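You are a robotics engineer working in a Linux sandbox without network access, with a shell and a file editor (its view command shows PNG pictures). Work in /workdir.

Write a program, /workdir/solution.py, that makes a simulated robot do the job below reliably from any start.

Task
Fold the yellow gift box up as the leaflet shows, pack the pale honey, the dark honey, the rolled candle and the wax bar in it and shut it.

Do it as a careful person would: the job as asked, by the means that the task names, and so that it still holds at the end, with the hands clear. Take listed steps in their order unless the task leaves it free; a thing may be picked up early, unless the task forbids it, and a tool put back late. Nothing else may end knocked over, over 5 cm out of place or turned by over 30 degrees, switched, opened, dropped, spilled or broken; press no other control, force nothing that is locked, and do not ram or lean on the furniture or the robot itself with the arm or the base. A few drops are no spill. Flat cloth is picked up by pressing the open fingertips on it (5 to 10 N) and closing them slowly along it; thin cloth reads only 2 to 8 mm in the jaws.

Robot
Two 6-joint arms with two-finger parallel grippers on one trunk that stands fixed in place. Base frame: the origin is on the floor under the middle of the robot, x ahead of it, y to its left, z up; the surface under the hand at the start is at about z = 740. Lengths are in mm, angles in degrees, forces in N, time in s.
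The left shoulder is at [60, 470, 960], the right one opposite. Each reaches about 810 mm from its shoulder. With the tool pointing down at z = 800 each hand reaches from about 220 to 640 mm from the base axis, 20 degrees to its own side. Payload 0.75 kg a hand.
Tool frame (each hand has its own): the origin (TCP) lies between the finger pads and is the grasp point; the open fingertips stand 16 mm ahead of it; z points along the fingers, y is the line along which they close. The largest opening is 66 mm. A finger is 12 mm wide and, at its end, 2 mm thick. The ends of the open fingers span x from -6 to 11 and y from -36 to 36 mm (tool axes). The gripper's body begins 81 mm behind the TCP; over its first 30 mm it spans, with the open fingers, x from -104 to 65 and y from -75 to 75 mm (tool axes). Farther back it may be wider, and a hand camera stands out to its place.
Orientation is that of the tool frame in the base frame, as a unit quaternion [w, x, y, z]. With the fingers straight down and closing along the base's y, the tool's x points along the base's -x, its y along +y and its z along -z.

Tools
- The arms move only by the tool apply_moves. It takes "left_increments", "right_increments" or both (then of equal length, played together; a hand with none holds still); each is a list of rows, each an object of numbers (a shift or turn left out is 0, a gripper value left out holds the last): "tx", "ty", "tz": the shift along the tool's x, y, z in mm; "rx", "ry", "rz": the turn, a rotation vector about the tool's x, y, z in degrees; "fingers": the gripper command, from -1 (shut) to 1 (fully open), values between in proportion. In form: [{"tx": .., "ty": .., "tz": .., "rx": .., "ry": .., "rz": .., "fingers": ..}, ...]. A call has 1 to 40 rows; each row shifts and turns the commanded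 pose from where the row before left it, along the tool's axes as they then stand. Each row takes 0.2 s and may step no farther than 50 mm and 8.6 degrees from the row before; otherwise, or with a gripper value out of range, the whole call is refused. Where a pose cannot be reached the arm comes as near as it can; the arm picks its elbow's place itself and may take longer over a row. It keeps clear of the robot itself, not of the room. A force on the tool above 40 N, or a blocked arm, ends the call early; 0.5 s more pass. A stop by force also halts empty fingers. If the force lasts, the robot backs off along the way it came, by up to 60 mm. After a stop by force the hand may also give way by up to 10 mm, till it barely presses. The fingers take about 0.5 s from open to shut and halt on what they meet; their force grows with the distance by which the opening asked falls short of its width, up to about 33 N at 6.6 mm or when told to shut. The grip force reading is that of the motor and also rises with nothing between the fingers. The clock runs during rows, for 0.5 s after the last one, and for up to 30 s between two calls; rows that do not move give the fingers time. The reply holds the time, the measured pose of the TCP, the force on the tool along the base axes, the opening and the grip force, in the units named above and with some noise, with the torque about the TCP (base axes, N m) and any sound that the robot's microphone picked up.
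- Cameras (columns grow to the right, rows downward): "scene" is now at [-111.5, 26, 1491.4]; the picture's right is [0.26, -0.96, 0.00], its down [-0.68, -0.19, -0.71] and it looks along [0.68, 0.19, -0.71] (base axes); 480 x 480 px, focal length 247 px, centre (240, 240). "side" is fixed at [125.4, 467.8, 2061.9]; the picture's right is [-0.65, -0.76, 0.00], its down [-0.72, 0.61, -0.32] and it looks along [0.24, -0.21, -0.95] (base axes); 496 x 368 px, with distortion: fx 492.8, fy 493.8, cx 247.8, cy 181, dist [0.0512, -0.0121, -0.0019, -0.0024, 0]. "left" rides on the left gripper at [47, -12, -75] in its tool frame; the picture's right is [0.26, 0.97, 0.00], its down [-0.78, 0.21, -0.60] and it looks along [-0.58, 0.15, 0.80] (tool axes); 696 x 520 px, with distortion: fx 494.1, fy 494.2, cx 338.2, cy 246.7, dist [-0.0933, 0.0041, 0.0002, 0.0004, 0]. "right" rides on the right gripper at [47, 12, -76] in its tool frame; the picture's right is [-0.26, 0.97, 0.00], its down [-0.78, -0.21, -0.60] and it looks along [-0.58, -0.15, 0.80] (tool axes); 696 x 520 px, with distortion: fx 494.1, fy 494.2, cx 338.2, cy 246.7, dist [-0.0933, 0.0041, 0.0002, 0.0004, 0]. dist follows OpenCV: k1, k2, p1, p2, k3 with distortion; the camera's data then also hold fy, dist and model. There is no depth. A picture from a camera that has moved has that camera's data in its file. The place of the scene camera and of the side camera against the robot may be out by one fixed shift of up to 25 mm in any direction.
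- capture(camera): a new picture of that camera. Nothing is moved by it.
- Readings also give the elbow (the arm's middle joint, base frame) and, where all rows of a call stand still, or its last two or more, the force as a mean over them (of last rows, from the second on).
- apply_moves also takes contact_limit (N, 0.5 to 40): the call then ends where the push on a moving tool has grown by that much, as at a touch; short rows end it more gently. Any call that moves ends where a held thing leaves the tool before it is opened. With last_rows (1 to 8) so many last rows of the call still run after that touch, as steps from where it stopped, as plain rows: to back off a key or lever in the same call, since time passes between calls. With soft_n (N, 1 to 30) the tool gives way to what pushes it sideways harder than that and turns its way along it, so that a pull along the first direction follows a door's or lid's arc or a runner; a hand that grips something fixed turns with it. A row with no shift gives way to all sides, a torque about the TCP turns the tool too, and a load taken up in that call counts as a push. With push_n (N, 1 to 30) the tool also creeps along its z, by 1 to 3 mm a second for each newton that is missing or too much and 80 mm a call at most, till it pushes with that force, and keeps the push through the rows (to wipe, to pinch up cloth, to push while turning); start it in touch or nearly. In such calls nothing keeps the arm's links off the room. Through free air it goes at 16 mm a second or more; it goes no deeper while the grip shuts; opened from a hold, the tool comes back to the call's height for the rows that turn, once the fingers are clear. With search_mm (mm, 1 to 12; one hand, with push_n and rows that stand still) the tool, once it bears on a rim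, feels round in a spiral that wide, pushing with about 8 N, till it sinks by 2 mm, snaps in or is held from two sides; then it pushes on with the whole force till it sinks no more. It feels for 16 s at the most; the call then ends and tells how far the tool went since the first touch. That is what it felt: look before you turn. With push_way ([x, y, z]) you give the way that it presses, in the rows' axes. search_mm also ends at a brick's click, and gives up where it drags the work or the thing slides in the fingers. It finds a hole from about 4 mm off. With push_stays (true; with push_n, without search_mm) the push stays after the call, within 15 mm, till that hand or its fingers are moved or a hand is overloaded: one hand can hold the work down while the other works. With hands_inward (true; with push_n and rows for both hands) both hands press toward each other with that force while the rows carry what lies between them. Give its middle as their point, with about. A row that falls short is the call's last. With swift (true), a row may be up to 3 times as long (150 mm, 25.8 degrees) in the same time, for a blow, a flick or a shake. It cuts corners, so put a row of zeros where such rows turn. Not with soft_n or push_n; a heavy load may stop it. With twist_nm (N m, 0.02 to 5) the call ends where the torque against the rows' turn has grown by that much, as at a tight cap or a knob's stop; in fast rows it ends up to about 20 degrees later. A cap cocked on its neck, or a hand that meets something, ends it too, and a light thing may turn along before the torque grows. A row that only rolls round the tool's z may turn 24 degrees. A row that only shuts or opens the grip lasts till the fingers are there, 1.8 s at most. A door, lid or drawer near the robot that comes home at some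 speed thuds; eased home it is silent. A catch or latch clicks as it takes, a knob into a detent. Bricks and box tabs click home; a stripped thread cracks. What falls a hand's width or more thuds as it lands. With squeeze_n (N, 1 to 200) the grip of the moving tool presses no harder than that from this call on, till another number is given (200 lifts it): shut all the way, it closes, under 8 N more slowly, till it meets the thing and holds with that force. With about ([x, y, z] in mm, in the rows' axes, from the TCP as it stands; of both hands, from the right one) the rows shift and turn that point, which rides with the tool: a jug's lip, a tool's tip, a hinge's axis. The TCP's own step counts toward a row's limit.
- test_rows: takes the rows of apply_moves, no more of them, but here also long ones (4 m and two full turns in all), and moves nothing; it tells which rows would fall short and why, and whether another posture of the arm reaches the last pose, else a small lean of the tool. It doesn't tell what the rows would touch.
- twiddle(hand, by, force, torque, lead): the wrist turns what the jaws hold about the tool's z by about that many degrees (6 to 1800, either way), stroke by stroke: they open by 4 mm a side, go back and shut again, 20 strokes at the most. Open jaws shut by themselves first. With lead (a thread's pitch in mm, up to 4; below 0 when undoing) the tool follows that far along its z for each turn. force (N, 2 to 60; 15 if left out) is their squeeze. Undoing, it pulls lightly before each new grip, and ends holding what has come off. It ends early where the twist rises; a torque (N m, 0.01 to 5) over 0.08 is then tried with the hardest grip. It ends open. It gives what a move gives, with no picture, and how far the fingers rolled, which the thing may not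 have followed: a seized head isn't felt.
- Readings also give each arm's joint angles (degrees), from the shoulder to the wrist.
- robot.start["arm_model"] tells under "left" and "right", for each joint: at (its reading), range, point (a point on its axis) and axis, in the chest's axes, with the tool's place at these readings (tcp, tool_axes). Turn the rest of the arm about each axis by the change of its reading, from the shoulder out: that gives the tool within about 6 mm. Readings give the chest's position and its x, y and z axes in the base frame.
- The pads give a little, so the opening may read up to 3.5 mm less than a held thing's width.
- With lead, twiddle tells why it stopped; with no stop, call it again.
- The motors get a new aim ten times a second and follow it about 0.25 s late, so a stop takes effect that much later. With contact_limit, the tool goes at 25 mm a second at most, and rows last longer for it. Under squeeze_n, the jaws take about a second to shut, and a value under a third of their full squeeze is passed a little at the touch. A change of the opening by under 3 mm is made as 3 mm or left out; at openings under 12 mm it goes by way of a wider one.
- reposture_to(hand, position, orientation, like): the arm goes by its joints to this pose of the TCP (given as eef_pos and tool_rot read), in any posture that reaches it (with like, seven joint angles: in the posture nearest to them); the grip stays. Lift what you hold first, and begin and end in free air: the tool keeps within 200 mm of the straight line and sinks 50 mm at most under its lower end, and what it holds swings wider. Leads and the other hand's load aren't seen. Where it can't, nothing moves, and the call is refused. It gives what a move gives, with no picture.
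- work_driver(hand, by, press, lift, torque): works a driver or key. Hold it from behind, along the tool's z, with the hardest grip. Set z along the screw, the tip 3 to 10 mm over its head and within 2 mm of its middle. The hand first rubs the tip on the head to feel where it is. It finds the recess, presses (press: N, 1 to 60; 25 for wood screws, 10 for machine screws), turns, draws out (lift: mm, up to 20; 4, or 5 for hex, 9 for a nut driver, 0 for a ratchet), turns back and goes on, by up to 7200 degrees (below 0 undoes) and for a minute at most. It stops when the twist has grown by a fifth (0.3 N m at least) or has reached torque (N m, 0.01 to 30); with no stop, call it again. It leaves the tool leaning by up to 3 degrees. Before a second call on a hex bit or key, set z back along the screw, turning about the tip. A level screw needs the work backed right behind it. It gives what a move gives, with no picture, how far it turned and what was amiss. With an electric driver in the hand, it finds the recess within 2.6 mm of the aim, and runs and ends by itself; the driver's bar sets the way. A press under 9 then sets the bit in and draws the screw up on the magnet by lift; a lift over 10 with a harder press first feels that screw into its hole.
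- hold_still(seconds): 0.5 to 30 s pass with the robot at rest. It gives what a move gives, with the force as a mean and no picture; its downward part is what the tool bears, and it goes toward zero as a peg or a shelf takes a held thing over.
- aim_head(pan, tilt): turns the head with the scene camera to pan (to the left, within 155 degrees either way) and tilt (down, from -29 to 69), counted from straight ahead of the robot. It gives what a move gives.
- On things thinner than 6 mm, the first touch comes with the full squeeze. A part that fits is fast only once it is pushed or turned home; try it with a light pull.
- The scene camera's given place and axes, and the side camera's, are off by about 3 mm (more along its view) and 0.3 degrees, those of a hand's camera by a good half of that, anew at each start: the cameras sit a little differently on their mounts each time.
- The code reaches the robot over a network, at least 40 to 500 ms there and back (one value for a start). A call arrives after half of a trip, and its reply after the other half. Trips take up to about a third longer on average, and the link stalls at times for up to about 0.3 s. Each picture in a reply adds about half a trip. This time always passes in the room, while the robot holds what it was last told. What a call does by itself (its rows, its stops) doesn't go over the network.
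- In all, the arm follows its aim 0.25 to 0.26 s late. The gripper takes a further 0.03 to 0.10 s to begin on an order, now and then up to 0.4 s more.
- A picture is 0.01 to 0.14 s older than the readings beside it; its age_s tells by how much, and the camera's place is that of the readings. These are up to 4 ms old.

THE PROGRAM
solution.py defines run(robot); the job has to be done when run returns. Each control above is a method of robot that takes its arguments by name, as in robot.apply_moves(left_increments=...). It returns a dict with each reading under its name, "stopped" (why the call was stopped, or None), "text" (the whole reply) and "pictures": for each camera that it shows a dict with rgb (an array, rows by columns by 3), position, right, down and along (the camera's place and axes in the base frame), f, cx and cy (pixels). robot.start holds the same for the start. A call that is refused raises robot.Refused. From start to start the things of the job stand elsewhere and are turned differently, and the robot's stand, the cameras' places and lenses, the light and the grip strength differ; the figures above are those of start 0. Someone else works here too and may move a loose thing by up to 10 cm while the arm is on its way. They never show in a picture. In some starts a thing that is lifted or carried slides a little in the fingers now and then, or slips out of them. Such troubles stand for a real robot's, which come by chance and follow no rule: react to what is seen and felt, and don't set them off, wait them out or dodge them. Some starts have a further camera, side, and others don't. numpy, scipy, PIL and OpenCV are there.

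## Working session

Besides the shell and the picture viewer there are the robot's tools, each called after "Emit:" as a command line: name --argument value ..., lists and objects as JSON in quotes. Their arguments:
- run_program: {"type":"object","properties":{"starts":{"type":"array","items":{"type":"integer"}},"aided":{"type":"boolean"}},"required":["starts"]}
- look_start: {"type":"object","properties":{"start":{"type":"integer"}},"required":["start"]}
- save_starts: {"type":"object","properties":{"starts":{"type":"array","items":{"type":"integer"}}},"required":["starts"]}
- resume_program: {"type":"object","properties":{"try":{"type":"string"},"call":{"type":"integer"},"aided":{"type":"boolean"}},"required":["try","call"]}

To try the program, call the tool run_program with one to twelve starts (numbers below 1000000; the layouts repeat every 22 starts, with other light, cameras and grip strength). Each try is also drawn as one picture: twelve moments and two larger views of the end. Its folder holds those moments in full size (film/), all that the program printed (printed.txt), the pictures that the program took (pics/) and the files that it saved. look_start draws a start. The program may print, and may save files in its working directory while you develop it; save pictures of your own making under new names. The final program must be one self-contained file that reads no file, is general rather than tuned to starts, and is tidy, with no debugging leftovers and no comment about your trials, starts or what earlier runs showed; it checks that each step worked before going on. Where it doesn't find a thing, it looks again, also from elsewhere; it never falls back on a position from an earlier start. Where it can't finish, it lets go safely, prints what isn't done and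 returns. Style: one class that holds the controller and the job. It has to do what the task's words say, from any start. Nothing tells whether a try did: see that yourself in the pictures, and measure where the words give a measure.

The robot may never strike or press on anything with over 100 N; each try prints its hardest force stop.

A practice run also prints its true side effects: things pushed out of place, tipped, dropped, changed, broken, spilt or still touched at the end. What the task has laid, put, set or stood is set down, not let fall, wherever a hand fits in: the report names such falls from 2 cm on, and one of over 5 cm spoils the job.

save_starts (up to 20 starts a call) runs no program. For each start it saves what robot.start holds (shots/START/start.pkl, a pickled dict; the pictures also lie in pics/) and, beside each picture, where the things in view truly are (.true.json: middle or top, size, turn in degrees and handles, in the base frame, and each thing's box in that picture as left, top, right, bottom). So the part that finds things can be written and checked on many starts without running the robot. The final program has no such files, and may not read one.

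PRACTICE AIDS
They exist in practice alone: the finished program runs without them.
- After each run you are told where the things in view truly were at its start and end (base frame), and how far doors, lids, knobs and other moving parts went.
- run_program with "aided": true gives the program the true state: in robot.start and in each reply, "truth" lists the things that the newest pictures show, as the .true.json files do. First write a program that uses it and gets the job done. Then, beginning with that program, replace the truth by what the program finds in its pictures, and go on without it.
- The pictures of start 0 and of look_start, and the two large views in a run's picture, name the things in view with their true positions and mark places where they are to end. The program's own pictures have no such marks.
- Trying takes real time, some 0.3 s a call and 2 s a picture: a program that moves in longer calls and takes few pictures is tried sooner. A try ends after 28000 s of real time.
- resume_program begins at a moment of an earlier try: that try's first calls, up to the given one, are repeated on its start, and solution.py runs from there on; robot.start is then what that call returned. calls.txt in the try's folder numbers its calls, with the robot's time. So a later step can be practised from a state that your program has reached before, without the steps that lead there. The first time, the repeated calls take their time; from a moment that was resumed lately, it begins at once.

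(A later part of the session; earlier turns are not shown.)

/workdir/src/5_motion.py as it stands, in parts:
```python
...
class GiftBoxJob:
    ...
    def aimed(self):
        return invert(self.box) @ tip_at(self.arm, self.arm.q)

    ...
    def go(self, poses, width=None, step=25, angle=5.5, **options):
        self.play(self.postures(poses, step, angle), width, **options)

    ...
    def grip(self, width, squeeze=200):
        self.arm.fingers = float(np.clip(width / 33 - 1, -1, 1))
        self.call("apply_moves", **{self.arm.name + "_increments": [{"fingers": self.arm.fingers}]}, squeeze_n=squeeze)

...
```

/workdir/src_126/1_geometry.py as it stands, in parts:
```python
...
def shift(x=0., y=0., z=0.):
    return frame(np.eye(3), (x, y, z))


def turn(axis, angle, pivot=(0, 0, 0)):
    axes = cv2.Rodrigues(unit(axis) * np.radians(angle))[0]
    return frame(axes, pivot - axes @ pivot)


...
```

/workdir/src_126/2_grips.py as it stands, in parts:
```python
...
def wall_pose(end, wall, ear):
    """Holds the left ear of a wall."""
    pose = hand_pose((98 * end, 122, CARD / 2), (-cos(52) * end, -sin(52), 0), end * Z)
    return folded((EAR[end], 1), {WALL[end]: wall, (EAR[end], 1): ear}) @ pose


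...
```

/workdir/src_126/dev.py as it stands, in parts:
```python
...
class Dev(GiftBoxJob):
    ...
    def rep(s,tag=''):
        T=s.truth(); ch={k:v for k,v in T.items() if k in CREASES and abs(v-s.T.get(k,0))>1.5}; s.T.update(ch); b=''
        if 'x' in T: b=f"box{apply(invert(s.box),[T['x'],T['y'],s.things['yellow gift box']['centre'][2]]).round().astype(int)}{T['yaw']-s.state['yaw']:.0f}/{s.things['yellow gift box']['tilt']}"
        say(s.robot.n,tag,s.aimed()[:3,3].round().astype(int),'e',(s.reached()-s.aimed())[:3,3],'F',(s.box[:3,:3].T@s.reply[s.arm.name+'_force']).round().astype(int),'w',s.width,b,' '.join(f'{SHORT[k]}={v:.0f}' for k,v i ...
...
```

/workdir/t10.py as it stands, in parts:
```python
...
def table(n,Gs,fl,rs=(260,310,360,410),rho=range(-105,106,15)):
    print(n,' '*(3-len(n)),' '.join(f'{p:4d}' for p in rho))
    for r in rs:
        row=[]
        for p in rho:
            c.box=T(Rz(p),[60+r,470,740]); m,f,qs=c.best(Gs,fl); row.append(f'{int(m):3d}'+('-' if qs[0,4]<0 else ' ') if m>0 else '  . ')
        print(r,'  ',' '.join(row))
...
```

```bash
cd /workdir && ./lg 127 133 56 112; sed -n 270,560p src/6_job.py
```

```text
56 pry_ear [85 100 24] e [0.5 -1.3 -0.1] F [1 9 24] w 56.6 box[10 1 2]0/0 lbe=58
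57 pry_ear [86 100 24] e [0. 0. 0.] F [-4 2 0] w 46.8 box[10 -1 2]0/0 lbe=26
58 pry_ear [85 100 25] e [-0.1 1.4 -0.1] F [0 -1 -4] w 46.8 box[10 -1 2]0/0 
59 pry_ear [85 110 32] e [0. 0.3 -1.7] F [7 -7 -4] w 65.9 box[11 -3 2]0/0 
60 pry_ear [85 115 60] e [0.2 0.5 -2.4] F [7 -5 -2] w 65.9 box[11 -3 2]0/0 
LOOK 1 [440.3 284.1 23.6] d [-9.5 -4.9 -0.5] lbe=26/26
PLACE front wall [440.3 284.1 23.6] -> [495. 305. 12.] [-266.6 30. ]
67 approach [98 111 24] e [1.7 2.7 -0.8] F [-8 6 8] w 56.2 box[11 1 2]0/0 
68 settle [98 111 24] e [-0.8 -2.4 0.1] F [-9 2 3] w 56.2 box[11 1 2]0/0 
69 settle [98 111 24] e [-0.5 -2.2 -0.6] F [9 -2 -5] w 56.2 box[11 1 2]0/0 
70 swing_wall [98 111 25] e [1.4 -0.7 2. ] F [-8 1 3] w 2.0 box[11 -2 2]0/0 lbe=47
71 grip [98 111 25] e [1.3 -0.8 2. ] F [-7 0 3] w 2.0 box[11 -2 2]0/0 
72 swing_wall [101 107 26] e [-46.8 14.4 15.7] F [4 3 -1] w 2.3 box[10 -4 2]1/0 lbe=-4 bw=96
73 swing_wall [101 107 26] e [9.5 -0.5 10.6] F [7 1 1] w 4.7 box[58 -4 2]-15/1 lbe=-24 bw=146
74 swing_wall [101 107 26] e [7.9 -1. 7.8] F [5 2 13] w 6.2 box[55 -4 3]-16/1 
75 wait [20 116 26] e [8. 0.6 7.7] F [4 4 13] w 6.2 box[-4 -2 3]-4/1 
76 swing_wall [55 122 43] e [3.4 -2.4 3.1] F [-5 0 6] w 2.0 box[4 -5 43]-5/16 lbe=4 low=2 lwt=10 liw=4 bw=94
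77 grip [55 122 43] e [0.3 -2. -2. ] F [-4 -1 3] w 30.0 box[3 1 1]-4/0 low=0 lwt=1 liw=1 bw=86
78 swing_wall [54 169 80] e [0.8 -0.5 1.2] F [-1 0 -4] w 30.0 box[3 1 1]-4/0 
LOOK 1 [489. 301.7 7.2] d [-9. -4.7 -0.4] bw=85/86 lbe=3/4
#80 step3 raise_wall[-1] t=182
82 settle [-85 114 7] e [1.5 -1. -2.1] F [0 -1 -4] w 65.9 box[10 4 1]0/0 
83 settle [-85 114 7] e [1.7 -0.7 0.5] F [6 -2 -5] w 65.9 box[10 4 1]0/0 
84 pry_ear [-85 114 2] e [0.9 0.9 0. ] F [-1 0 10] w 65.9 box[10 4 2]0/0 
85 press [-85 114 2] e [1. 0.9 -0.3] F [-1 2 18] w 65.5 box[10 4 2]0/0 
86 press [-85 114 2] e [1. 0.9 0. ] F [1 1 18] w 65.5 box[10 4 2]0/0 
87 pry_ear [-85 112 1] e [1.1 0.4 0.1] F [-2 4 20] w 60.1 box[10 4 2]0/0 
88 pry_ear [-85 100 24] e [0.5 -0.6 -0.3] F [-1 10 26] w 55.0 box[11 4 2]1/0 lfe=58
89 pry_ear [-84 99 27] e [0. 0. 0.] F [-1 1 0] w 47.2 box[11 2 1]2/0 lfe=27
90 pry_ear [-85 100 25] e [-1.3 1.7 -2.8] F [1 -2 4] w 46.8 box[11 2 2]2/0 
91 pry_ear [-85 110 32] e [-0.5 0.1 -1.3] F [6 -4 -4] w 65.9 box[11 1 2]2/0 
92 pry_ear [-85 114 60] e [-1. -1.8 -1.3] F [7 -1 -4] w 65.9 box[11 1 2]2/0 
LOOK 1 [491. 299. 8.3] d [-9. -5.2 -0.4] lfe=27/27
98 approach [-98 111 24] e [-1.4 -0.1 -0.5] F [3 0 2] w 55.8 box[10 4 2]0/0 
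99 settle [-98 111 24] e [1.4 -0.7 0. ] F [-2 1 6] w 55.8 box[10 4 2]0/0 
100 settle [-98 111 24] e [1. -0.1 0.6] F [2 0 0] w 55.8 box[10 4 2]0/0 
101 swing_wall [-98 111 25] e [-1. -0.9 -1. ] F [1 1 -3] w 2.0 box[6 5 3]1/1 lfe=47
102 grip [-98 111 25] e [-0.9 -0.9 -1. ] F [1 0 -2] w 2.0 box[6 5 3]1/1 
103 swing_wall [-20 116 26] e [-44.3 4.6 16.4] F [-6 -2 4] w 2.3 box[11 5 3]-1/2 lfe=15 fw=60 bw=83
104 swing_wall [-20 116 26] e [0.3 0.7 5.9] F [-10 1 12] w 6.6 box[16 3 2]-2/0 lfe=-24 fw=146
105 swing_wall [-20 116 26] e [1.4 0.6 5.9] F [-12 2 15] w 6.6 box[17 3 2]-2/0 
106 wait [-20 116 26] e [1.7 0.7 5.9] F [-10 1 13] w 7.0 box[17 3 2]-2/0 
107 swing_wall [-55 122 43] e [1.5 1.2 -0.7] F [4 0 -5] w 2.0 box[23 13 17]8/6 lfe=7 low=2 lwt=3 fw=93 bw=82
108 grip [-55 122 43] e [1.4 1.5 -0.8] F [6 0 -5] w 30.0 box[23 15 1]9/0 lfe=4 low=0 lwt=1 fw=87
109 swing_wall [-54 169 80] e [1.8 0.6 -0.9] F [-2 0 -6] w 30.0 box[23 15 1]9/0 
LOOK 1 [503. 311.5 16.4] d [-9.1 -5.2 -0.6] fw=87/87 lfe=3/4
#111 step4 carry['ears'] t=265
PLACE ears [503. 311.5 16.4] -> [425. 385. -12.] [-114.4 30. ]
        room = SimpleNamespace(leaflet=self.room.leaflet, board=None, goods=others)
        return np.minimum(clearance(room, points), gap_to_tray(apply(invert(self.box), points))).min(-1)

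    def grip_merits(self, arm, name, poses):
        """How much leeway and room (up to 25) an arm has when it takes a thing in each of these poses of the base frame."""
        spare = leeway(arm, np.stack([poses, shift(z=80) @ poses, poses @ HOVER], -3), 1)[0]
        return np.minimum(np.minimum(spare, 2 * self.gaps(name, apply(poses, HAND_CORNERS))), 25) + .02 * spare

    def best_grip(self, arm, name, packing=False):
        """The merit of an arm's best grip on a thing, and that grip; a makeshift grip has a merit under 4."""
        place = self.room.goods[name]
        grips = grips_on(name, place[4], packing)
        merits = self.grip_merits(arm, name, resting(name, place) @ grips)
        if merits.max() < 4 and not packing:
            grips = makeshift_grips(name, place[4])
            merits = self.grip_merits(arm, name, resting(name, place) @ grips)
            merits = np.minimum(merits, 2 + merits / 13)
        return merits.max(), grips[merits.argmax()]

    def take(self, name, packing=False):
        """Looks where a thing is now, grips it and gives the hand's pose on it; None if this hand can't get at it."""
        goods = self.room.goods
        for again in range(4):
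            before = goods[name]
            self.look_at_goods([name], before)
            merit, grip = self.best_grip(self.arm, name, packing)
            if merit < 2 or packing and goods[name][4]:
                return None
            pose = invert(self.box) @ resting(name, goods[name]) @ grip
            self.travel(self.choose([pose @ HOVER, pose], bends=[1])[1], 66)
            if (again and norm((goods[name] - before)[:2]) < 4) or still_there(self.snapshot(), name, goods[name]):
                break
        else:
            raise RuntimeError(f"the {name} doesn't stay in its place")
        self.go([pose @ shift(z=-10), pose])
        self.settle()
        self.grip(0, squeeze=15)
        if self.width < GOODS[name].width - 7:
            raise RuntimeError(f"the fingers missed the {name}")
        self.arm.took = name, self.box @ pose
        return grip

    def low_way(self, goal, detour):
        """Poses of the base frame that carry a thing by a detour to a goal, as low as is safe, and the gaps they leave."""
        arm = self.arm
        name, hang = arm.took[0], GOODS[arm.took[0]].grip[2]
        ending = self.box @ np.array([shift(*offset) for offset in np.linspace(detour, 0, int(norm(detour) / 15) + 1)]) @ goal
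        way = np.array([*(tip_at(arm, q) for q in np.linspace(arm.q, leeway(arm, ending, 1)[1], 25)), *ending[1:]])
        heights, found = np.arange(28, 90, 4) + TABLE_Z + hang, []
        for pose in way:
            points = np.vstack([apply(pose, HAND_CORNERS[8:]), pose[:3, 3] + drum(24, [-hang])])
            gaps = self.gaps(name, points + np.multiply.outer(heights - pose[2, 3], Z)[:, None])
            level = np.argmax(np.minimum(gaps, 32) - .1 * heights)
            pose[2, 3] = heights[level]
            found.append(min(gaps[level], 5 * leeway(arm, pose[None], 1)[0]))
        return way, np.array(found)

    def convey(self, goal):
        """Carries a thing to a pose, low over the table but well clear of all that stands on its way."""
        options = [(norm(detour), *self.low_way(goal, detour)) for detour in lattice(*[range(-120, 121, 40)] * 2)]
        _, way, _ = min(options, key=lambda option: option[0] + (np.maximum(30 - option[2], 0) ** 2).sum())
        self.go([*invert(self.box) @ way, goal], step=30, angle=7)

    def note_release(self):
        """The thing that the hand has held is now under it."""
        self.room.goods[self.arm.took[0]][:2] = (self.box @ self.reached())[:2, 3]
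        self.arm.took = None

    def set_down(self, pose):
        self.go(shift(z=6) @ pose)
        self.settle()
        self.go(pose, step=3)
        if self.width < 15:
            raise RuntimeError("a thing has slipped out of the fingers")
        self.grip(self.width + 8)
        self.note_release()
        self.go(shift(z=75) @ pose)

    def put(self, pose):
        """Stands what the hand holds outside the box; the pose is the hand's, in the base frame."""
        self.convey(shift(z=20) @ invert(self.box) @ pose)
        self.set_down(invert(self.box) @ pose)

    def free_spot(self, name, grip):
        """A place on the table for a thing that is held in this grip, at which the left hand can take it."""
        lying, table = abs(grip[2, 2]) < .5, self.room.table
        spots = lattice(range(280, 560, 20), range(-140, 240, 20), [TABLE_Z])
        spots = spots[(clearance(self.room, spots) > 42) & (norm(spots[:, :2] - self.place[:2]) > 230)]
        if not len(spots):
            raise RuntimeError("there is no free spot between the hands")
        places = np.array([(x, y, yaw, 0, lying) for x, y, _ in spots for yaw in range(0, 360, 20)])
        poses = np.array([resting(name, place) for place in places])
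        inside = -(places[:, :2] @ table[:, :2].T + table[:, 2]).max(1)
        merits = [self.grip_merits(self.arm, name, poses @ grip), (inside - 30) / 3,
                  self.grip_merits(self.left, name, poses[:, None] @ grips_on(name, lying, True)).max(1),
                  *(norm(places[:, :2] - place[:2]) / 5 for other, place in self.room.goods.items() if other != name)]
        return places[np.min(merits, 0).argmax()]

    def present(self, name):
        """Sets a thing on a free spot, upright if it can. If no hand gets at it, a neighbour is taken away instead."""
        goods = self.room.goods
        neighbours = sorted((norm((place - goods[name])[:2]), other) for other, place in goods.items())
        for other in [other for distance, other in neighbours if distance < 110] + [name]:
            arm = max((self.right, self.left), key=lambda hand: min(self.best_grip(hand, other)[0], 15))
            if self.best_grip(arm, other)[0] >= 2:
                break
        self.park()
        with self.using(arm):
            grip = self.take(other)
            if grip is not None:
                place = self.free_spot(other, grip)
                self.put(resting(other, place) @ grip)
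                goods[other] = place
            self.park()

    def pack(self, name):
        if name not in self.room.goods:
            return
        path = packing_path(name)
        self.choose(path, bends=[1])
        for _ in range(5):
            ready = not self.room.goods[name][4] and self.best_grip(self.left, name, packing=True)[0] >= 8
            if ready and self.take(name, packing=True) is not None:
                break
            self.present(name)
        else:
            raise RuntimeError(f"the left hand can't get at the {name}")
        self.convey(path[0])
        self.go(path[1:-1])
        self.set_down(path[-1])
        self.look()
        if name in self.room.goods:
            raise RuntimeError(f"the {name} has missed the box")

    # ------------------------------------------------------------ the lid

    def hold_box(self):
        """The right hand bears on the right wall, so that the box doesn't tip while the lid's wings are folded."""
        if self.holding is not None:
            return
        with self.using(self.right):
            pose = holding_pose(HOLDING[self.choose(*([holding_pose(heading)] for heading in HOLDING))[0]])
            self.holding = self.box @ holding_path(pose)
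            self.approach([shift(z=8) @ pose], 0, holding_path(pose))
            self.go(pose, step=2)
            self.bear_down(14)
            if self.reached()[2, 3] < pose[2, 3] - 8:
                raise RuntimeError("the right hand has missed the box's corner")
        self.look()

    def free_box(self):
        if self.holding is None:
            return
        with self.using(self.right):
            path, self.holding = invert(self.box) @ self.holding, None
            self.go([self.reached(), shift(z=10) @ self.reached(), *shift(z=5) @ path[::-1]])
            self.park()

    def fold_wing(self, side):
        """Folds a wing nearly flat on the lid; the hand's body bends the tuck flap back a little."""
        wing = "wing", side
        if self.state[wing] > 86:
            return
        self.hold_box()
        path = [wing_pose(side, angle, self.state["lid"]) for angle in np.linspace(self.state[wing], 164, 33)]
        self.approach(path, 30)
        self.pinch()
        self.changes = {wing: 95}
        self.go(path[1:])
        self.state["tuck"] = -15
        self.wait(3)
        self.go([path[-1]] * 4, (0, 30))
        self.go(path[-1] @ shift(z=-45), step=8)
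        self.require(wing, 86)

    def fold_tuck(self):
        if self.state["tuck"] > 45:
            return
        lid, angles = self.state["lid"], np.linspace(self.state["tuck"], 105, 21)
        paths = sum((either_way([tuck_pose(angle, slant, lid) for angle in angles]) for slant in (0, 25, -25)), [])
        path = np.array(paths[self.choose(*paths)[0]])
        self.approach(path, 50)
        self.pinch()
        self.changes = {"tuck": 56}
        self.go(path)
        self.wait(3)
        self.go(path[angles > 56][::-1])
        self.grip(20)
        self.go(self.aimed() @ shift(z=-40))
        self.require("tuck", 45)

    def shut_lid(self):
        """The lid stays down only with its tuck flap behind the front wall; otherwise it springs back half way."""
        if self.state["lid"] > 75:
            return
        poses, widths = closing_path(self.state["lid"], self.state["tuck"], 7)
        path = either_way(poses)[self.choose(*either_way(poses))[0]]
        self.approach(path, widths[0])
        self.changes = {"lid": 86, "tuck": 92}
        for first in range(0, len(path) - 1, 7):
            self.go(path[first + 1:first + 8], widths[first:first + 8], late=True)
        self.state.update(zip(STATE, apply(self.box, 12 * X)[:2]))
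        self.require("lid", 75)

    def press_lid(self):
        self.approach([hand_pose((-45, 0, 90))], 0)
        self.changes = {"lid": 90}
        self.go(hand_pose((-45, 0, 65)), step=3)
        self.go(hand_pose((-45, 0, 90)))
        self.require("lid", 87)

    # ------------------------------------------------------------ the whole job

    def let_go(self):
        """Puts back what a hand carries, frees both hands from the box and lifts them clear."""
        for arm in self.left, self.right:
            with self.using(arm):
                if arm.took and self.width > 15:
                    self.put(arm.took[1])
                elif arm.took:
                    self.note_release()
                elif arm is self.right and self.holding is not None:
                    self.free_box()
                elif self.reached()[2, 3] < self.headroom:
                    self.grip(66 if len(self.room.goods) == len(GOODS) else max(30, self.width))
                    self.go(shift(z=10) @ self.reached() @ shift(z=-30))
                self.park()

    def insist(self, stage_name, step, *arguments):
        """Does a step; after trouble it lets go, looks at the box again, sets it right and tries anew."""
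        for attempt in range(ATTEMPTS):
            try:
                if attempt and step != self.survey:
                    self.let_go()
                    self.look()
                    if stage_name and self.state["lid"] < 15:
                        self.carry(stage_name)
                return step(*arguments)
            except TROUBLE:
                if attempt == ATTEMPTS - 1:
                    raise

    def plan(self):
        """The parts of the job: what each is about, the stage for which the box is first carried to a place, and the steps."""
        return [
            ("finding the things", None, [(self.survey,)]),
            ("the front and back walls", None, [(self.steer,), (self.raise_wall, 1), (self.raise_wall, -1)]),
            ("the ears", "ears", [(self.fold_ear, end, side) for end in (-1, 1) for side in (-1, 1)]),
            ("the outer side walls", "rocking", [(self.rock, -1), (self.rock, 1)]),
            ("the inner side walls", "sides", [(self.seat_back,), (self.lock_side, 1), (self.lock_side, -1),
                                               (self.square_side, -1), (self.square_side, 1)]),
            ("packing", "packing", [(self.pack, name) for name in GOODS]),
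            ("the lid's wings", "wings", [(self.fold_wing, -1), (self.fold_wing, 1), (self.free_box,), (self.look,)]),
            ("shutting the lid", "lid", [(self.fold_tuck,), (self.shut_lid,), (self.press_lid,)])]

    def run(self):
        plan = self.plan()
        try:
            while plan:
                _, stage_name, steps = plan[0]
                if stage_name:
                    self.insist(None, self.carry, stage_name)
                for step in steps:
                    self.insist(stage_name, *step)
                del plan[0]
        except TROUBLE as trouble:
            print(f"Stopped, because {trouble}. Not done: {', '.join(part for part, _, _ in plan)}.")
            with suppress(*TROUBLE):
                self.let_go()


def run(robot):
    GiftBoxJob(robot).run()
```

```bash
cd /workdir && python3 - <<'E'
from ed import rep
rep(6,'''        self.go([shift(z=-1) @ wall_pose(end, 120, -10), wall_pose(end, 92, 0)], angle=3)
        self.grip(30)
        self.go(wall_pose(end, 92, 0) @ shift(z=-60))
''','''        # The ear has turned between the pads; the hand turns back by as much, so that the base stays on the table.
        self.go([shift(z=-1) @ wall_pose(end, *key) @ turn(Y, -14 - 2 * end) for key in ((120, -10), (92, 0))], angle=3)
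        self.grip(30)
        self.go(self.aimed() @ shift(z=-60))
''')
E
grep -n "def work" -A40 src/dev.py; cat job.txt res.txt
```

```text
50:    def work(s,first=None,last=99):
51-        steps=sum(([(None,s.carry,n)]*bool(n)+[(n,*x) for x in xs] for _,n,xs in s.plan()),[])
52-        for i in range(s.done if first is None else first,min(last+1,len(steps))):
53-            n,f,*a=steps[i]; s.done=i; s.save(f'step{i} {f.__name__}{a}')
54-            def g(*a):
55-                try: return f(*a)
56-                except Exception as e: say('FAIL',f.__name__,a,str(e)[:90]); s.save(); raise
57-            if i==0: s.survey=g
58-            try: s.insist(n,g,*a)
59-            finally: s.__dict__.pop('survey',0)
60-        s.done=i+1; s.save('END')
61-def run(robot):
62-    try: job(robot)
63-    except Exception as e: say('HALT',[l.strip() for l in traceback.format_exc().split('\n') if '^^' not in l][-2:-7:-1] if type(e) is not RuntimeError else e)
64-def which(robot,*opts):
65-    """picks the saved state whose clock is nearest"""
66-    def t(o): return float(re.search(rf'^#{o[1]} .*t=(\d+)',open(f'/workdir/data/{o[0]}/out.txt').read(),re.M)[1])
67-    return min(opts,key=lambda o:abs(t(o)-robot.start['clock'])+np.abs(pickle.loads(pickle.load(open(f'/workdir/data/{o[0]}/states.pkl','rb'))[o[1]])['left'].command[:3,3]-robot.start['left_eef_pos']).sum()/10)
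68-_st=still_there
69-def still_there(view,name,place):
70-    r=_st(view,name,place); say('STILL',name,r,'%.2f'%max(outline_match([view],name,p,(4,8,14)) for p in place+lattice((-4,0,4),(-4,0,4),[0],(-2,2),[0]))); return r
ATTEMPTS=1
def job(robot):
    j=Dev(robot,'100_start5',257); j.work(14,15)
ATTEMPTS=3
class NoClick(Dev):
    spoiled=()
    def seat_tabs(s,side):
        if side in s.spoiled: return super().seat_tabs(side)
        s.spoiled+=(side,)
        s.stroke(side, (56, 44, 0, -39), (68, 33, 0, -27), (66, 18, 0, -29), (74, 18, 2, -22), (79, 20, 6, -16))
        s.stroke(side, (79, 20, 6, -16), (70, 24, 0, -40), (54, 50, 5, -42)); s.go(straddling_path(side, 52)[::-1])
        raise RuntimeError('test')
def job(robot): NoClick(robot).work(0,16)
```

```bash
cd /workdir && printf 'ATTEMPTS=3\ndef job(robot): Dev(robot).work(0,3)\n' | ./mk
```

```text
(no output)
```

Emit:
run_program --starts '[140,131,119,128,133]' --aided true

```text
start 140: the program ran to its end; ended at 253 s after 101 calls; force stops 0; side effects: none; picture: runs/128_start140/film.png
truly, at the start (base frame, mm): yellow gift box middle [294.0, 208.0, 741.0], turned -104.0 degrees; pale honey middle [323.0, -226.0, 767.0], turned 141.0 degrees; yellow gift box inside top [298.0, 207.0, 743.0], turned -104.0 degrees; dark honey middle [261.0, -176.0, 767.0], turned 141.0 degrees; rolled candle middle [386.0, -149.0, 765.0], turned 141.0 degrees; wax bar middle [324.0, -98.0, 758.0], turned -129.0 degrees; honey gift fittings board middle [324.0, -162.0, 744.0], turned 141.0 degrees; yellow gift box right back ear middle [351.0, 76.0, 741.0], turned to 0.0 degrees (shut 90.0, open 0.0); yellow gift box right outer wall middle [264.0, 87.0, 741.0], turned to -0.0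 degrees (shut 90.0, open 0.0); yellow gift box back wall middle [379.0, 187.0, 741.0], turned to -0.0 degrees (shut 90.0, open 0.0); yellow gift box right wall top middle [256.0, 53.0, 741.0], turned to 0.0 degrees (shut 90.0, open 0.0); yellow gift box right lid wing middle [439.0, 65.0, 741.0], turned to 0.0 degrees (shut 90.0, open 0.0); yellow gift box right inner wall middle [248.0, 20.0, 741.0], turned to 0.0 degrees (shut 90.0, open 0.0); yellow gift box lid middle [463.0, 167.0, 741.0], turned to -0.0 degrees (shut 90.0, open 0.0); yellow gift box right front ear middle [182.0, 117.0, 741.0], turned to -0.0 degrees (shut 90.0, open 0.0); yellow gift box front wall middle [208.0, 229.0, 741.0], turned to 0.0 degrees (shut 90.0, open 0.0)
truly, at the end (base frame, mm): yellow gift box middle [380.0, 196.0, 741.0], turned -110.0 degrees; pale honey middle [323.0, -226.0, 767.0], turned 141.0 degrees; yellow gift box inside top [383.0, 194.0, 743.0], turned -110.0 degrees; dark honey middle [261.0, -176.0, 767.0], turned 141.0 degrees; rolled candle middle [386.0, -149.0, 765.0], turned 141.0 degrees; wax bar middle [324.0, -98.0, 758.0], turned -129.0 degrees; yellow gift box tuck flap middle [460.0, 167.0, 940.0], turned to -0.0 degrees (shut 90.0, open 0.0); yellow gift box left front ear middle [364.0, 324.0, 772.0], turned to 0.7 degrees (shut 90.0, open 0.0); yellow gift box left lid wing middle [485.0, 270.0, 858.0], turned to 0.3 degrees (shut 90.0, open 0.0); yellow gift box front wall middle [325.0, 216.0, 773.0], turned to 86.6 degrees (shut 90.0, open 0.0); yellow gift box lid middle [449.0, 171.0, 858.0], turned to 0.3 degrees (shut 90.0, open 0.0); yellow gift box left outer wall middle [422.0, 313.0, 742.0], turned to 0.5 degrees (shut 90.0, open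 0.0); yellow gift box right lid wing middle [413.0, 72.0, 859.0], turned to 0.3 degrees (shut 90.0, open 0.0); yellow gift box left back ear middle [475.0, 283.0, 771.0], turned to 2.5 degrees (shut 90.0, open 0.0); yellow gift box left wall top middle [434.0, 346.0, 742.0], turned to 0.1 degrees (shut 90.0, open 0.0); yellow gift box right front ear middle [281.0, 109.0, 771.0], turned to -11.2 degrees (shut 90.0, open 0.0)
truly, parts that move: yellow gift box right back ear turns from 90 (shut) to 0 (open) degrees: 0 at the start, 0 to 0 on the way, 0 at the end; yellow gift box right outer wall turns from 90 (shut) to 0 (open) degrees: -0 at the start, -0 to -0 on the way, -0 at the end; yellow gift box back wall turns from 90 (shut) to 0 (open) degrees: -0 at the start, -0 to 148.1 on the way, 81.4 at the end; yellow gift box right wall top turns from 90 (shut) to 0 (open) degrees: 0 at the start, 0 to 0 on the way, 0 at the end; yellow gift box right lid wing turns from 90 (shut) to 0 (open) degrees: 0 at the start, 0 to 0.3 on the way, 0.3 at the end; yellow gift box right inner wall turns from 90 (shut) to 0 (open) degrees: 0 at the start, 0 to 0 on the way, 0 at the end; yellow gift box lid turns from 90 (shut) to 0 (open) degrees: -0 at the start, -0 to 0.3 on the way, 0.3 at the end; yellow gift box right front ear turns from 90 (shut) to 0 (open) degrees: -0 at the start, -11.2 to 0.3 on the way, -11.2 at the end

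start 131: the program ran to its end; ended at 264 s after 113 calls; force stops 0; side effects: none; picture: runs/128_start131/film.png
truly, at the start (base frame, mm): yellow gift box middle [442.0, 200.0, 741.0], turned -66.0 degrees; pale honey middle [338.0, -250.0, 767.0], turned 97.0 degrees; yellow gift box inside top [445.0, 201.0, 743.0], turned -66.0 degrees; dark honey middle [328.0, -170.0, 767.0], turned 97.0 degrees; rolled candle middle [437.0, -238.0, 765.0], turned 97.0 degrees; wax bar middle [427.0, -159.0, 758.0], turned -173.0 degrees; honey gift fittings board middle [382.0, -204.0, 744.0], turned 97.0 degrees; yellow gift box front wall middle [361.0, 165.0, 741.0], turned to 0.0 degrees (shut 90.0, open 0.0); yellow gift box right front ear middle [408.0, 60.0, 741.0], turned to -0.0 degrees (shut 90.0, open 0.0); yellow gift box right outer wall middle [492.0, 85.0, 741.0], turned to -0.0 degrees (shut 90.0, open 0.0); yellow gift box left front ear middle [316.0, 270.0, 741.0], turned to -0.0 degrees (shut 90.0, open 0.0); yellow gift box right wall top middle [506.0, 54.0, 741.0], turned to 0.0 degrees (shut 90.0, open 0.0); yellow gift box right inner wall middle [520.0, 22.0, 741.0], turned to 0.0 degrees (shut 90.0, open 0.0); yellow gift box left outer wall middle [391.0, 314.0, 741.0], turned to -0.0 degrees (shut 90.0, open 0.0); yellow gift box back wall middle [522.0, 235.0, 741.0], turned to -0.0 degrees (shut 90.0, open 0.0); yellow gift box right back ear middle [567.0, 129.0, 741.0], turned to 0.0 degrees (shut 90.0, open 0.0)
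truly, at the end (base frame, mm): yellow gift box middle [464.0, 200.0, 741.0], turned -90.0 degrees; pale honey middle [338.0, -250.0, 767.0], turned 97.0 degrees; yellow gift box inside top [468.0, 200.0, 743.0], turned -90.0 degrees; dark honey middle [328.0, -170.0, 767.0], turned 97.0 degrees; rolled candle middle [437.0, -238.0, 765.0], turned 97.0 degrees; wax bar middle [427.0, -159.0, 758.0], turned -173.0 degrees; yellow gift box tuck flap middle [552.0, 200.0, 940.0], turned to -0.0 degrees (shut 90.0, open 0.0); yellow gift box left lid wing middle [540.0, 305.0, 858.0], turned to 0.3 degrees (shut 90.0, open 0.0); yellow gift box left front ear middle [406.0, 316.0, 772.0], turned to 0.8 degrees (shut 90.0, open 0.0); yellow gift box lid middle [539.0, 200.0, 858.0], turned to 0.2 degrees (shut 90.0, open 0.0); yellow gift box front wall middle [405.0, 201.0, 773.0], turned to 86.4 degrees (shut 90.0, open 0.0); yellow gift box left outer wall middle [464.0, 325.0, 742.0], turned to 0.4 degrees (shut 90.0, open 0.0); yellow gift box left wall top middle [465.0, 360.0, 742.0], turned to 0.2 degrees (shut 90.0, open 0.0); yellow gift box left back ear middle [524.0, 315.0, 772.0], turned to 3.4 degrees (shut 90.0, open 0.0); yellow gift box left inner wall middle [465.0, 394.0, 743.0], turned to 0.2 degrees (shut 90.0, open 0.0); yellow gift box back wall middle [526.0, 200.0, 773.0], turned to 80.8 degrees (shut 90.0, open 0.0)
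truly, parts that move: yellow gift box front wall turns from 90 (shut) to 0 (open) degrees: 0 at the start, -0.4 to 146.7 on the way, 86.4 at the end; yellow gift box right front ear turns from 90 (shut) to 0 (open) degrees: -0 at the start, -0 to 0.2 on the way, 0.2 at the end; yellow gift box right outer wall turns from 90 (shut) to 0 (open) degrees: -0 at the start, -0 to -0 on the way, -0 at the end; yellow gift box left front ear turns from 90 (shut) to 0 (open) degrees: -0 at the start, -23.6 to 58.3 on the way, 0.8 at the end; yellow gift box right wall top turns from 90 (shut) to 0 (open) degrees: 0 at the start, 0 to 0 on the way, 0 at the end; yellow gift box right inner wall turns from 90 (shut) to 0 (open) degrees: 0 at the start, 0 to 0 on the way, 0 at the end; yellow gift box left outer wall turns from 90 (shut) to 0 (open) degrees: -0 at the start, -0 to 1.6 on the way, 0.4 at the end; yellow gift box back wall turns from 90 (shut) to 0 (open) degrees: -0 at the start, -0 to 146.8 on the way, 80.8 at the end

start 119: the program ran to its end; ended at 240 s after 112 calls; force stops 0; side effects: none; picture: runs/128_start119/film.png
truly, at the start (base frame, mm): yellow gift box middle [430.0, 183.0, 741.0], turned -51.0 degrees; pale honey middle [467.0, -192.0, 767.0], turned 167.0 degrees; yellow gift box inside top [433.0, 186.0, 743.0], turned -51.0 degrees; dark honey middle [389.0, -175.0, 767.0], turned 167.0 degrees; rolled candle middle [489.0, -95.0, 765.0], turned 167.0 degrees; wax bar middle [411.0, -77.0, 758.0], turned -103.0 degrees; yellow gift box front wall middle [361.0, 129.0, 741.0], turned to 0.0 degrees (shut 90.0, open 0.0); yellow gift box left front ear middle [290.0, 219.0, 741.0], turned to -0.0 degrees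 (shut 90.0, open 0.0); yellow gift box right front ear middle [434.0, 39.0, 741.0], turned to -0.0 degrees (shut 90.0, open 0.0); honey gift fittings board middle [439.0, -135.0, 744.0], turned 167.0 degrees; yellow gift box left outer wall middle [352.0, 281.0, 741.0], turned to -0.0 degrees (shut 90.0, open 0.0); yellow gift box right outer wall middle [508.0, 86.0, 741.0], turned to -0.0 degrees (shut 90.0, open 0.0); yellow gift box left wall top middle [330.0, 308.0, 741.0], turned to 0.0 degrees (shut 90.0, open 0.0); yellow gift box back wall middle [499.0, 238.0, 741.0], turned to -0.0 degrees (shut 90.0, open 0.0); yellow gift box right wall top middle [530.0, 58.0, 741.0], turned to 0.0 degrees (shut 90.0, open 0.0); yellow gift box left inner wall middle [309.0, 335.0, 741.0], turned to 0.0 degrees (shut 90.0, open 0.0)
truly, at the end (base frame, mm): yellow gift box middle [481.0, 219.0, 741.0], turned -85.0 degrees; pale honey middle [467.0, -192.0, 767.0], turned 167.0 degrees; yellow gift box inside top [485.0, 219.0, 743.0], turned -85.0 degrees; dark honey middle [389.0, -175.0, 767.0], turned 167.0 degrees; rolled candle middle [489.0, -95.0, 765.0], turned 167.0 degrees; wax bar middle [411.0, -77.0, 758.0], turned -103.0 degrees; yellow gift box tuck flap middle [566.0, 226.0, 940.0], turned to -0.0 degrees (shut 90.0, open 0.0); yellow gift box left lid wing middle [545.0, 330.0, 859.0], turned to 0.5 degrees (shut 90.0, open 0.0); yellow gift box left front ear middle [415.0, 328.0, 772.0], turned to 3.5 degrees (shut 90.0, open 0.0); yellow gift box lid middle [554.0, 225.0, 858.0], turned to 0.3 degrees (shut 90.0, open 0.0); yellow gift box front wall middle [423.0, 214.0, 773.0], turned to 87.0 degrees (shut 90.0, open 0.0); yellow gift box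 left outer wall middle [470.0, 343.0, 742.0], turned to 0.4 degrees (shut 90.0, open 0.0); yellow gift box left wall top middle [467.0, 378.0, 742.0], turned to 0.3 degrees (shut 90.0, open 0.0); yellow gift box left back ear middle [531.0, 338.0, 771.0], turned to 2.3 degrees (shut 90.0, open 0.0); yellow gift box left inner wall middle [464.0, 412.0, 742.0], turned to 0.1 degrees (shut 90.0, open 0.0); yellow gift box back wall middle [542.0, 224.0, 773.0], turned to 81.5 degrees (shut 90.0, open 0.0)
truly, parts that move: yellow gift box front wall turns from 90 (shut) to 0 (open) degrees: 0 at the start, 0 to 148.1 on the way, 87 at the end; yellow gift box left front ear turns from 90 (shut) to 0 (open) degrees: -0 at the start, -26.3 to 57.1 on the way, 3.5 at the end; yellow gift box right front ear turns from 90 (shut) to 0 (open) degrees: -0 at the start, -0 to 0.2 on the way, 0.2 at the end; yellow gift box left outer wall turns from 90 (shut) to 0 (open) degrees: -0 at the start, -0 to 2.9 on the way, 0.4 at the end; yellow gift box right outer wall turns from 90 (shut) to 0 (open) degrees: -0 at the start, -0 to -0 on the way, -0 at the end; yellow gift box left wall top turns from 90 (shut) to 0 (open) degrees: 0 at the start, 0 to 0.3 on the way, 0.3 at the end; yellow gift box back wall turns from 90 (shut) to 0 (open) degrees: -0 at the start, -0.1 to 147.9 on the way, 81.5 at the end; yellow gift box right wall top turns from 90 (shut) to 0 (open) degrees: 0 at the start, 0 to 0 on the way, 0 at the end

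start 128: the program ran to its end; ended at 242 s after 103 calls; force stops 0; side effects: none; picture: runs/128_start128/film.png
truly, at the start (base frame, mm): yellow gift box middle [402.0, 237.0, 741.0], turned -69.0 degrees; pale honey middle [388.0, -68.0, 767.0], turned -39.0 degrees; yellow gift box inside top [406.0, 238.0, 743.0], turned -69.0 degrees; dark honey middle [450.0, -118.0, 767.0], turned -39.0 degrees; rolled candle middle [325.0, -145.0, 765.0], turned -39.0 degrees; wax bar middle [387.0, -196.0, 758.0], turned 51.0 degrees; yellow gift box front wall middle [321.0, 205.0, 741.0], turned to 0.0 degrees (shut 90.0, open 0.0); honey gift fittings board middle [388.0, -132.0, 744.0], turned -39.0 degrees; yellow gift box right front ear middle [363.0, 98.0, 741.0], turned to -0.0 degrees (shut 90.0, open 0.0); yellow gift box right outer wall middle [448.0, 120.0, 741.0], turned to -0.0 degrees (shut 90.0, open 0.0); yellow gift box back wall middle [485.0, 269.0, 741.0], turned to -0.0 degrees (shut 90.0, open 0.0); yellow gift box left front ear middle [280.0, 313.0, 741.0], turned to -0.0 degrees (shut 90.0, open 0.0); yellow gift box right wall top middle [460.0, 88.0, 741.0], turned to 0.0 degrees (shut 90.0, open 0.0); yellow gift box left outer wall middle [357.0, 353.0, 741.0], turned to -0.0 degrees (shut 90.0, open 0.0); yellow gift box right back ear middle [525.0, 161.0, 741.0], turned to 0.0 degrees (shut 90.0, open 0.0); yellow gift box right inner wall middle [473.0, 56.0, 741.0], turned to 0.0 degrees (shut 90.0, open 0.0)
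truly, at the end (base frame, mm): yellow gift box middle [459.0, 230.0, 741.0], turned -89.0 degrees; pale honey middle [388.0, -68.0, 767.0], turned -39.0 degrees; yellow gift box inside top [463.0, 230.0, 743.0], turned -89.0 degrees; dark honey middle [450.0, -118.0, 767.0], turned -39.0 degrees; rolled candle middle [325.0, -145.0, 765.0], turned -39.0 degrees; wax bar middle [387.0, -196.0, 758.0], turned 51.0 degrees; yellow gift box tuck flap middle [551.0, 231.0, 939.0], turned to 0.0 degrees (shut 90.0, open 0.0); yellow gift box left front ear middle [401.0, 344.0, 772.0], turned to 3.6 degrees (shut 90.0, open 0.0); yellow gift box left lid wing middle [535.0, 336.0, 858.0], turned to 0.3 degrees (shut 90.0, open 0.0); yellow gift box front wall middle [401.0, 229.0, 773.0], turned to 85.7 degrees (shut 90.0, open 0.0); yellow gift box lid middle [537.0, 231.0, 858.0], turned to 0.3 degrees (shut 90.0, open 0.0); yellow gift box left outer wall middle [458.0, 355.0, 742.0], turned to 0.4 degrees (shut 90.0, open 0.0); yellow gift box left wall top middle [457.0, 389.0, 742.0], turned to 0.9 degrees (shut 90.0, open 0.0); yellow gift box left back ear middle [518.0, 345.0, 771.0], turned to 3.4 degrees (shut 90.0, open 0.0); yellow gift box left inner wall middle [457.0, 424.0, 743.0], turned to 0.6 degrees (shut 90.0, open 0.0); yellow gift box back wall middle [522.0, 230.0, 773.0], turned to 79.6 degrees (shut 90.0, open 0.0)
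truly, parts that move: yellow gift box front wall turns from 90 (shut) to 0 (open) degrees: 0 at the start, 0 to 145.8 on the way, 85.7 at the end; yellow gift box right front ear turns from 90 (shut) to 0 (open) degrees: -0 at the start, -0 to 0.2 on the way, 0.2 at the end; yellow gift box right outer wall turns from 90 (shut) to 0 (open) degrees: -0 at the start, -0 to -0 on the way, -0 at the end; yellow gift box back wall turns from 90 (shut) to 0 (open) degrees: -0 at the start, -0 to 145.7 on the way, 79.6 at the end; yellow gift box left front ear turns from 90 (shut) to 0 (open) degrees: -0 at the start, -20.5 to 58.2 on the way, 3.6 at the end; yellow gift box right wall top turns from 90 (shut) to 0 (open) degrees: 0 at the start, 0 to 0 on the way, 0 at the end; yellow gift box left outer wall turns from 90 (shut) to 0 (open) degrees: -0 at the start, -0 to 2.3 on the way, 0.4 at the end; yellow gift box right back ear turns from 90 (shut) to 0 (open) degrees: 0 at the start, 0 to 0 on the way, 0 at the end

start 133: the program ran to its end; ended at 268 s after 113 calls; force stops 0; side effects: none; picture: runs/128_start133/film.png
truly, at the start (base frame, mm): yellow gift box middle [454.0, 288.0, 741.0], turned -70.0 degrees; pale honey middle [541.0, -100.0, 767.0], turned 132.0 degrees; yellow gift box inside top [457.0, 289.0, 743.0], turned -70.0 degrees; dark honey middle [487.0, -41.0, 767.0], turned 132.0 degrees; rolled candle middle [615.0, -33.0, 765.0], turned 132.0 degrees; wax bar middle [561.0, 27.0, 758.0], turned -138.0 degrees; yellow gift box front wall middle [371.0, 258.0, 741.0], turned to 0.0 degrees (shut 90.0, open 0.0); yellow gift box right front ear middle [411.0, 150.0, 741.0], turned to -0.0 degrees (shut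 90.0, open 0.0); honey gift fittings board middle [551.0, -37.0, 744.0], turned 132.0 degrees; yellow gift box right outer wall middle [496.0, 170.0, 741.0], turned to -0.0 degrees (shut 90.0, open 0.0); yellow gift box left front ear middle [333.0, 366.0, 741.0], turned to -0.0 degrees (shut 90.0, open 0.0); yellow gift box right inner wall middle [519.0, 105.0, 741.0], turned to 0.0 degrees (shut 90.0, open 0.0); yellow gift box right wall top middle [508.0, 137.0, 741.0], turned to 0.0 degrees (shut 90.0, open 0.0); yellow gift box left outer wall middle [411.0, 405.0, 741.0], turned to -0.0 degrees (shut 90.0, open 0.0); yellow gift box back wall middle [536.0, 318.0, 741.0], turned to -0.0 degrees (shut 90.0, open 0.0); yellow gift box right back ear middle [574.0, 209.0, 741.0], turned to 0.0 degrees (shut 90.0, open 0.0)
truly, at the end (base frame, mm): yellow gift box middle [466.0, 297.0, 741.0], turned -85.0 degrees; pale honey middle [541.0, -100.0, 767.0], turned 132.0 degrees; yellow gift box inside top [470.0, 297.0, 743.0], turned -85.0 degrees; dark honey middle [487.0, -41.0, 767.0], turned 132.0 degrees; rolled candle middle [615.0, -33.0, 765.0], turned 132.0 degrees; wax bar middle [561.0, 27.0, 758.0], turned -138.0 degrees; yellow gift box tuck flap middle [554.0, 304.0, 940.0], turned to -0.0 degrees (shut 90.0, open 0.0); yellow gift box left lid wing middle [533.0, 408.0, 858.0], turned to 0.2 degrees (shut 90.0, open 0.0); yellow gift box left front ear middle [400.0, 407.0, 772.0], turned to 2.2 degrees (shut 90.0, open 0.0); yellow gift box front wall middle [408.0, 292.0, 773.0], turned to 86.4 degrees (shut 90.0, open 0.0); yellow gift box lid middle [541.0, 303.0, 858.0], turned to 0.2 degrees (shut 90.0, open 0.0); yellow gift box left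 outer wall middle [456.0, 421.0, 742.0], turned to 0.6 degrees (shut 90.0, open 0.0); yellow gift box left wall top middle [453.0, 456.0, 742.0], turned to 0.1 degrees (shut 90.0, open 0.0); yellow gift box left back ear middle [518.0, 416.0, 771.0], turned to 1.1 degrees (shut 90.0, open 0.0); yellow gift box left inner wall middle [450.0, 490.0, 743.0], turned to 0.1 degrees (shut 90.0, open 0.0); yellow gift box right lid wing middle [550.0, 198.0, 858.0], turned to 0.1 degrees (shut 90.0, open 0.0)
truly, parts that move: yellow gift box front wall turns from 90 (shut) to 0 (open) degrees: 0 at the start, -0.4 to 146.5 on the way, 86.4 at the end; yellow gift box right front ear turns from 90 (shut) to 0 (open) degrees: -0 at the start, -0 to 0.2 on the way, 0.2 at the end; yellow gift box right outer wall turns from 90 (shut) to 0 (open) degrees: -0 at the start, -0 to -0 on the way, -0 at the end; yellow gift box left front ear turns from 90 (shut) to 0 (open) degrees: -0 at the start, -21.6 to 57.8 on the way, 2.2 at the end; yellow gift box right inner wall turns from 90 (shut) to 0 (open) degrees: 0 at the start, 0 to 0 on the way, 0 at the end; yellow gift box right wall top turns from 90 (shut) to 0 (open) degrees: 0 at the start, 0 to 0 on the way, 0 at the end; yellow gift box left outer wall turns from 90 (shut) to 0 (open) degrees: -0 at the start, -0 to 1.3 on the way, 0.6 at the end; yellow gift box back wall turns from 90 (shut) to 0 (open) degrees: -0 at the start, -0 to 147.1 on the way, 80.7 at the end
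```

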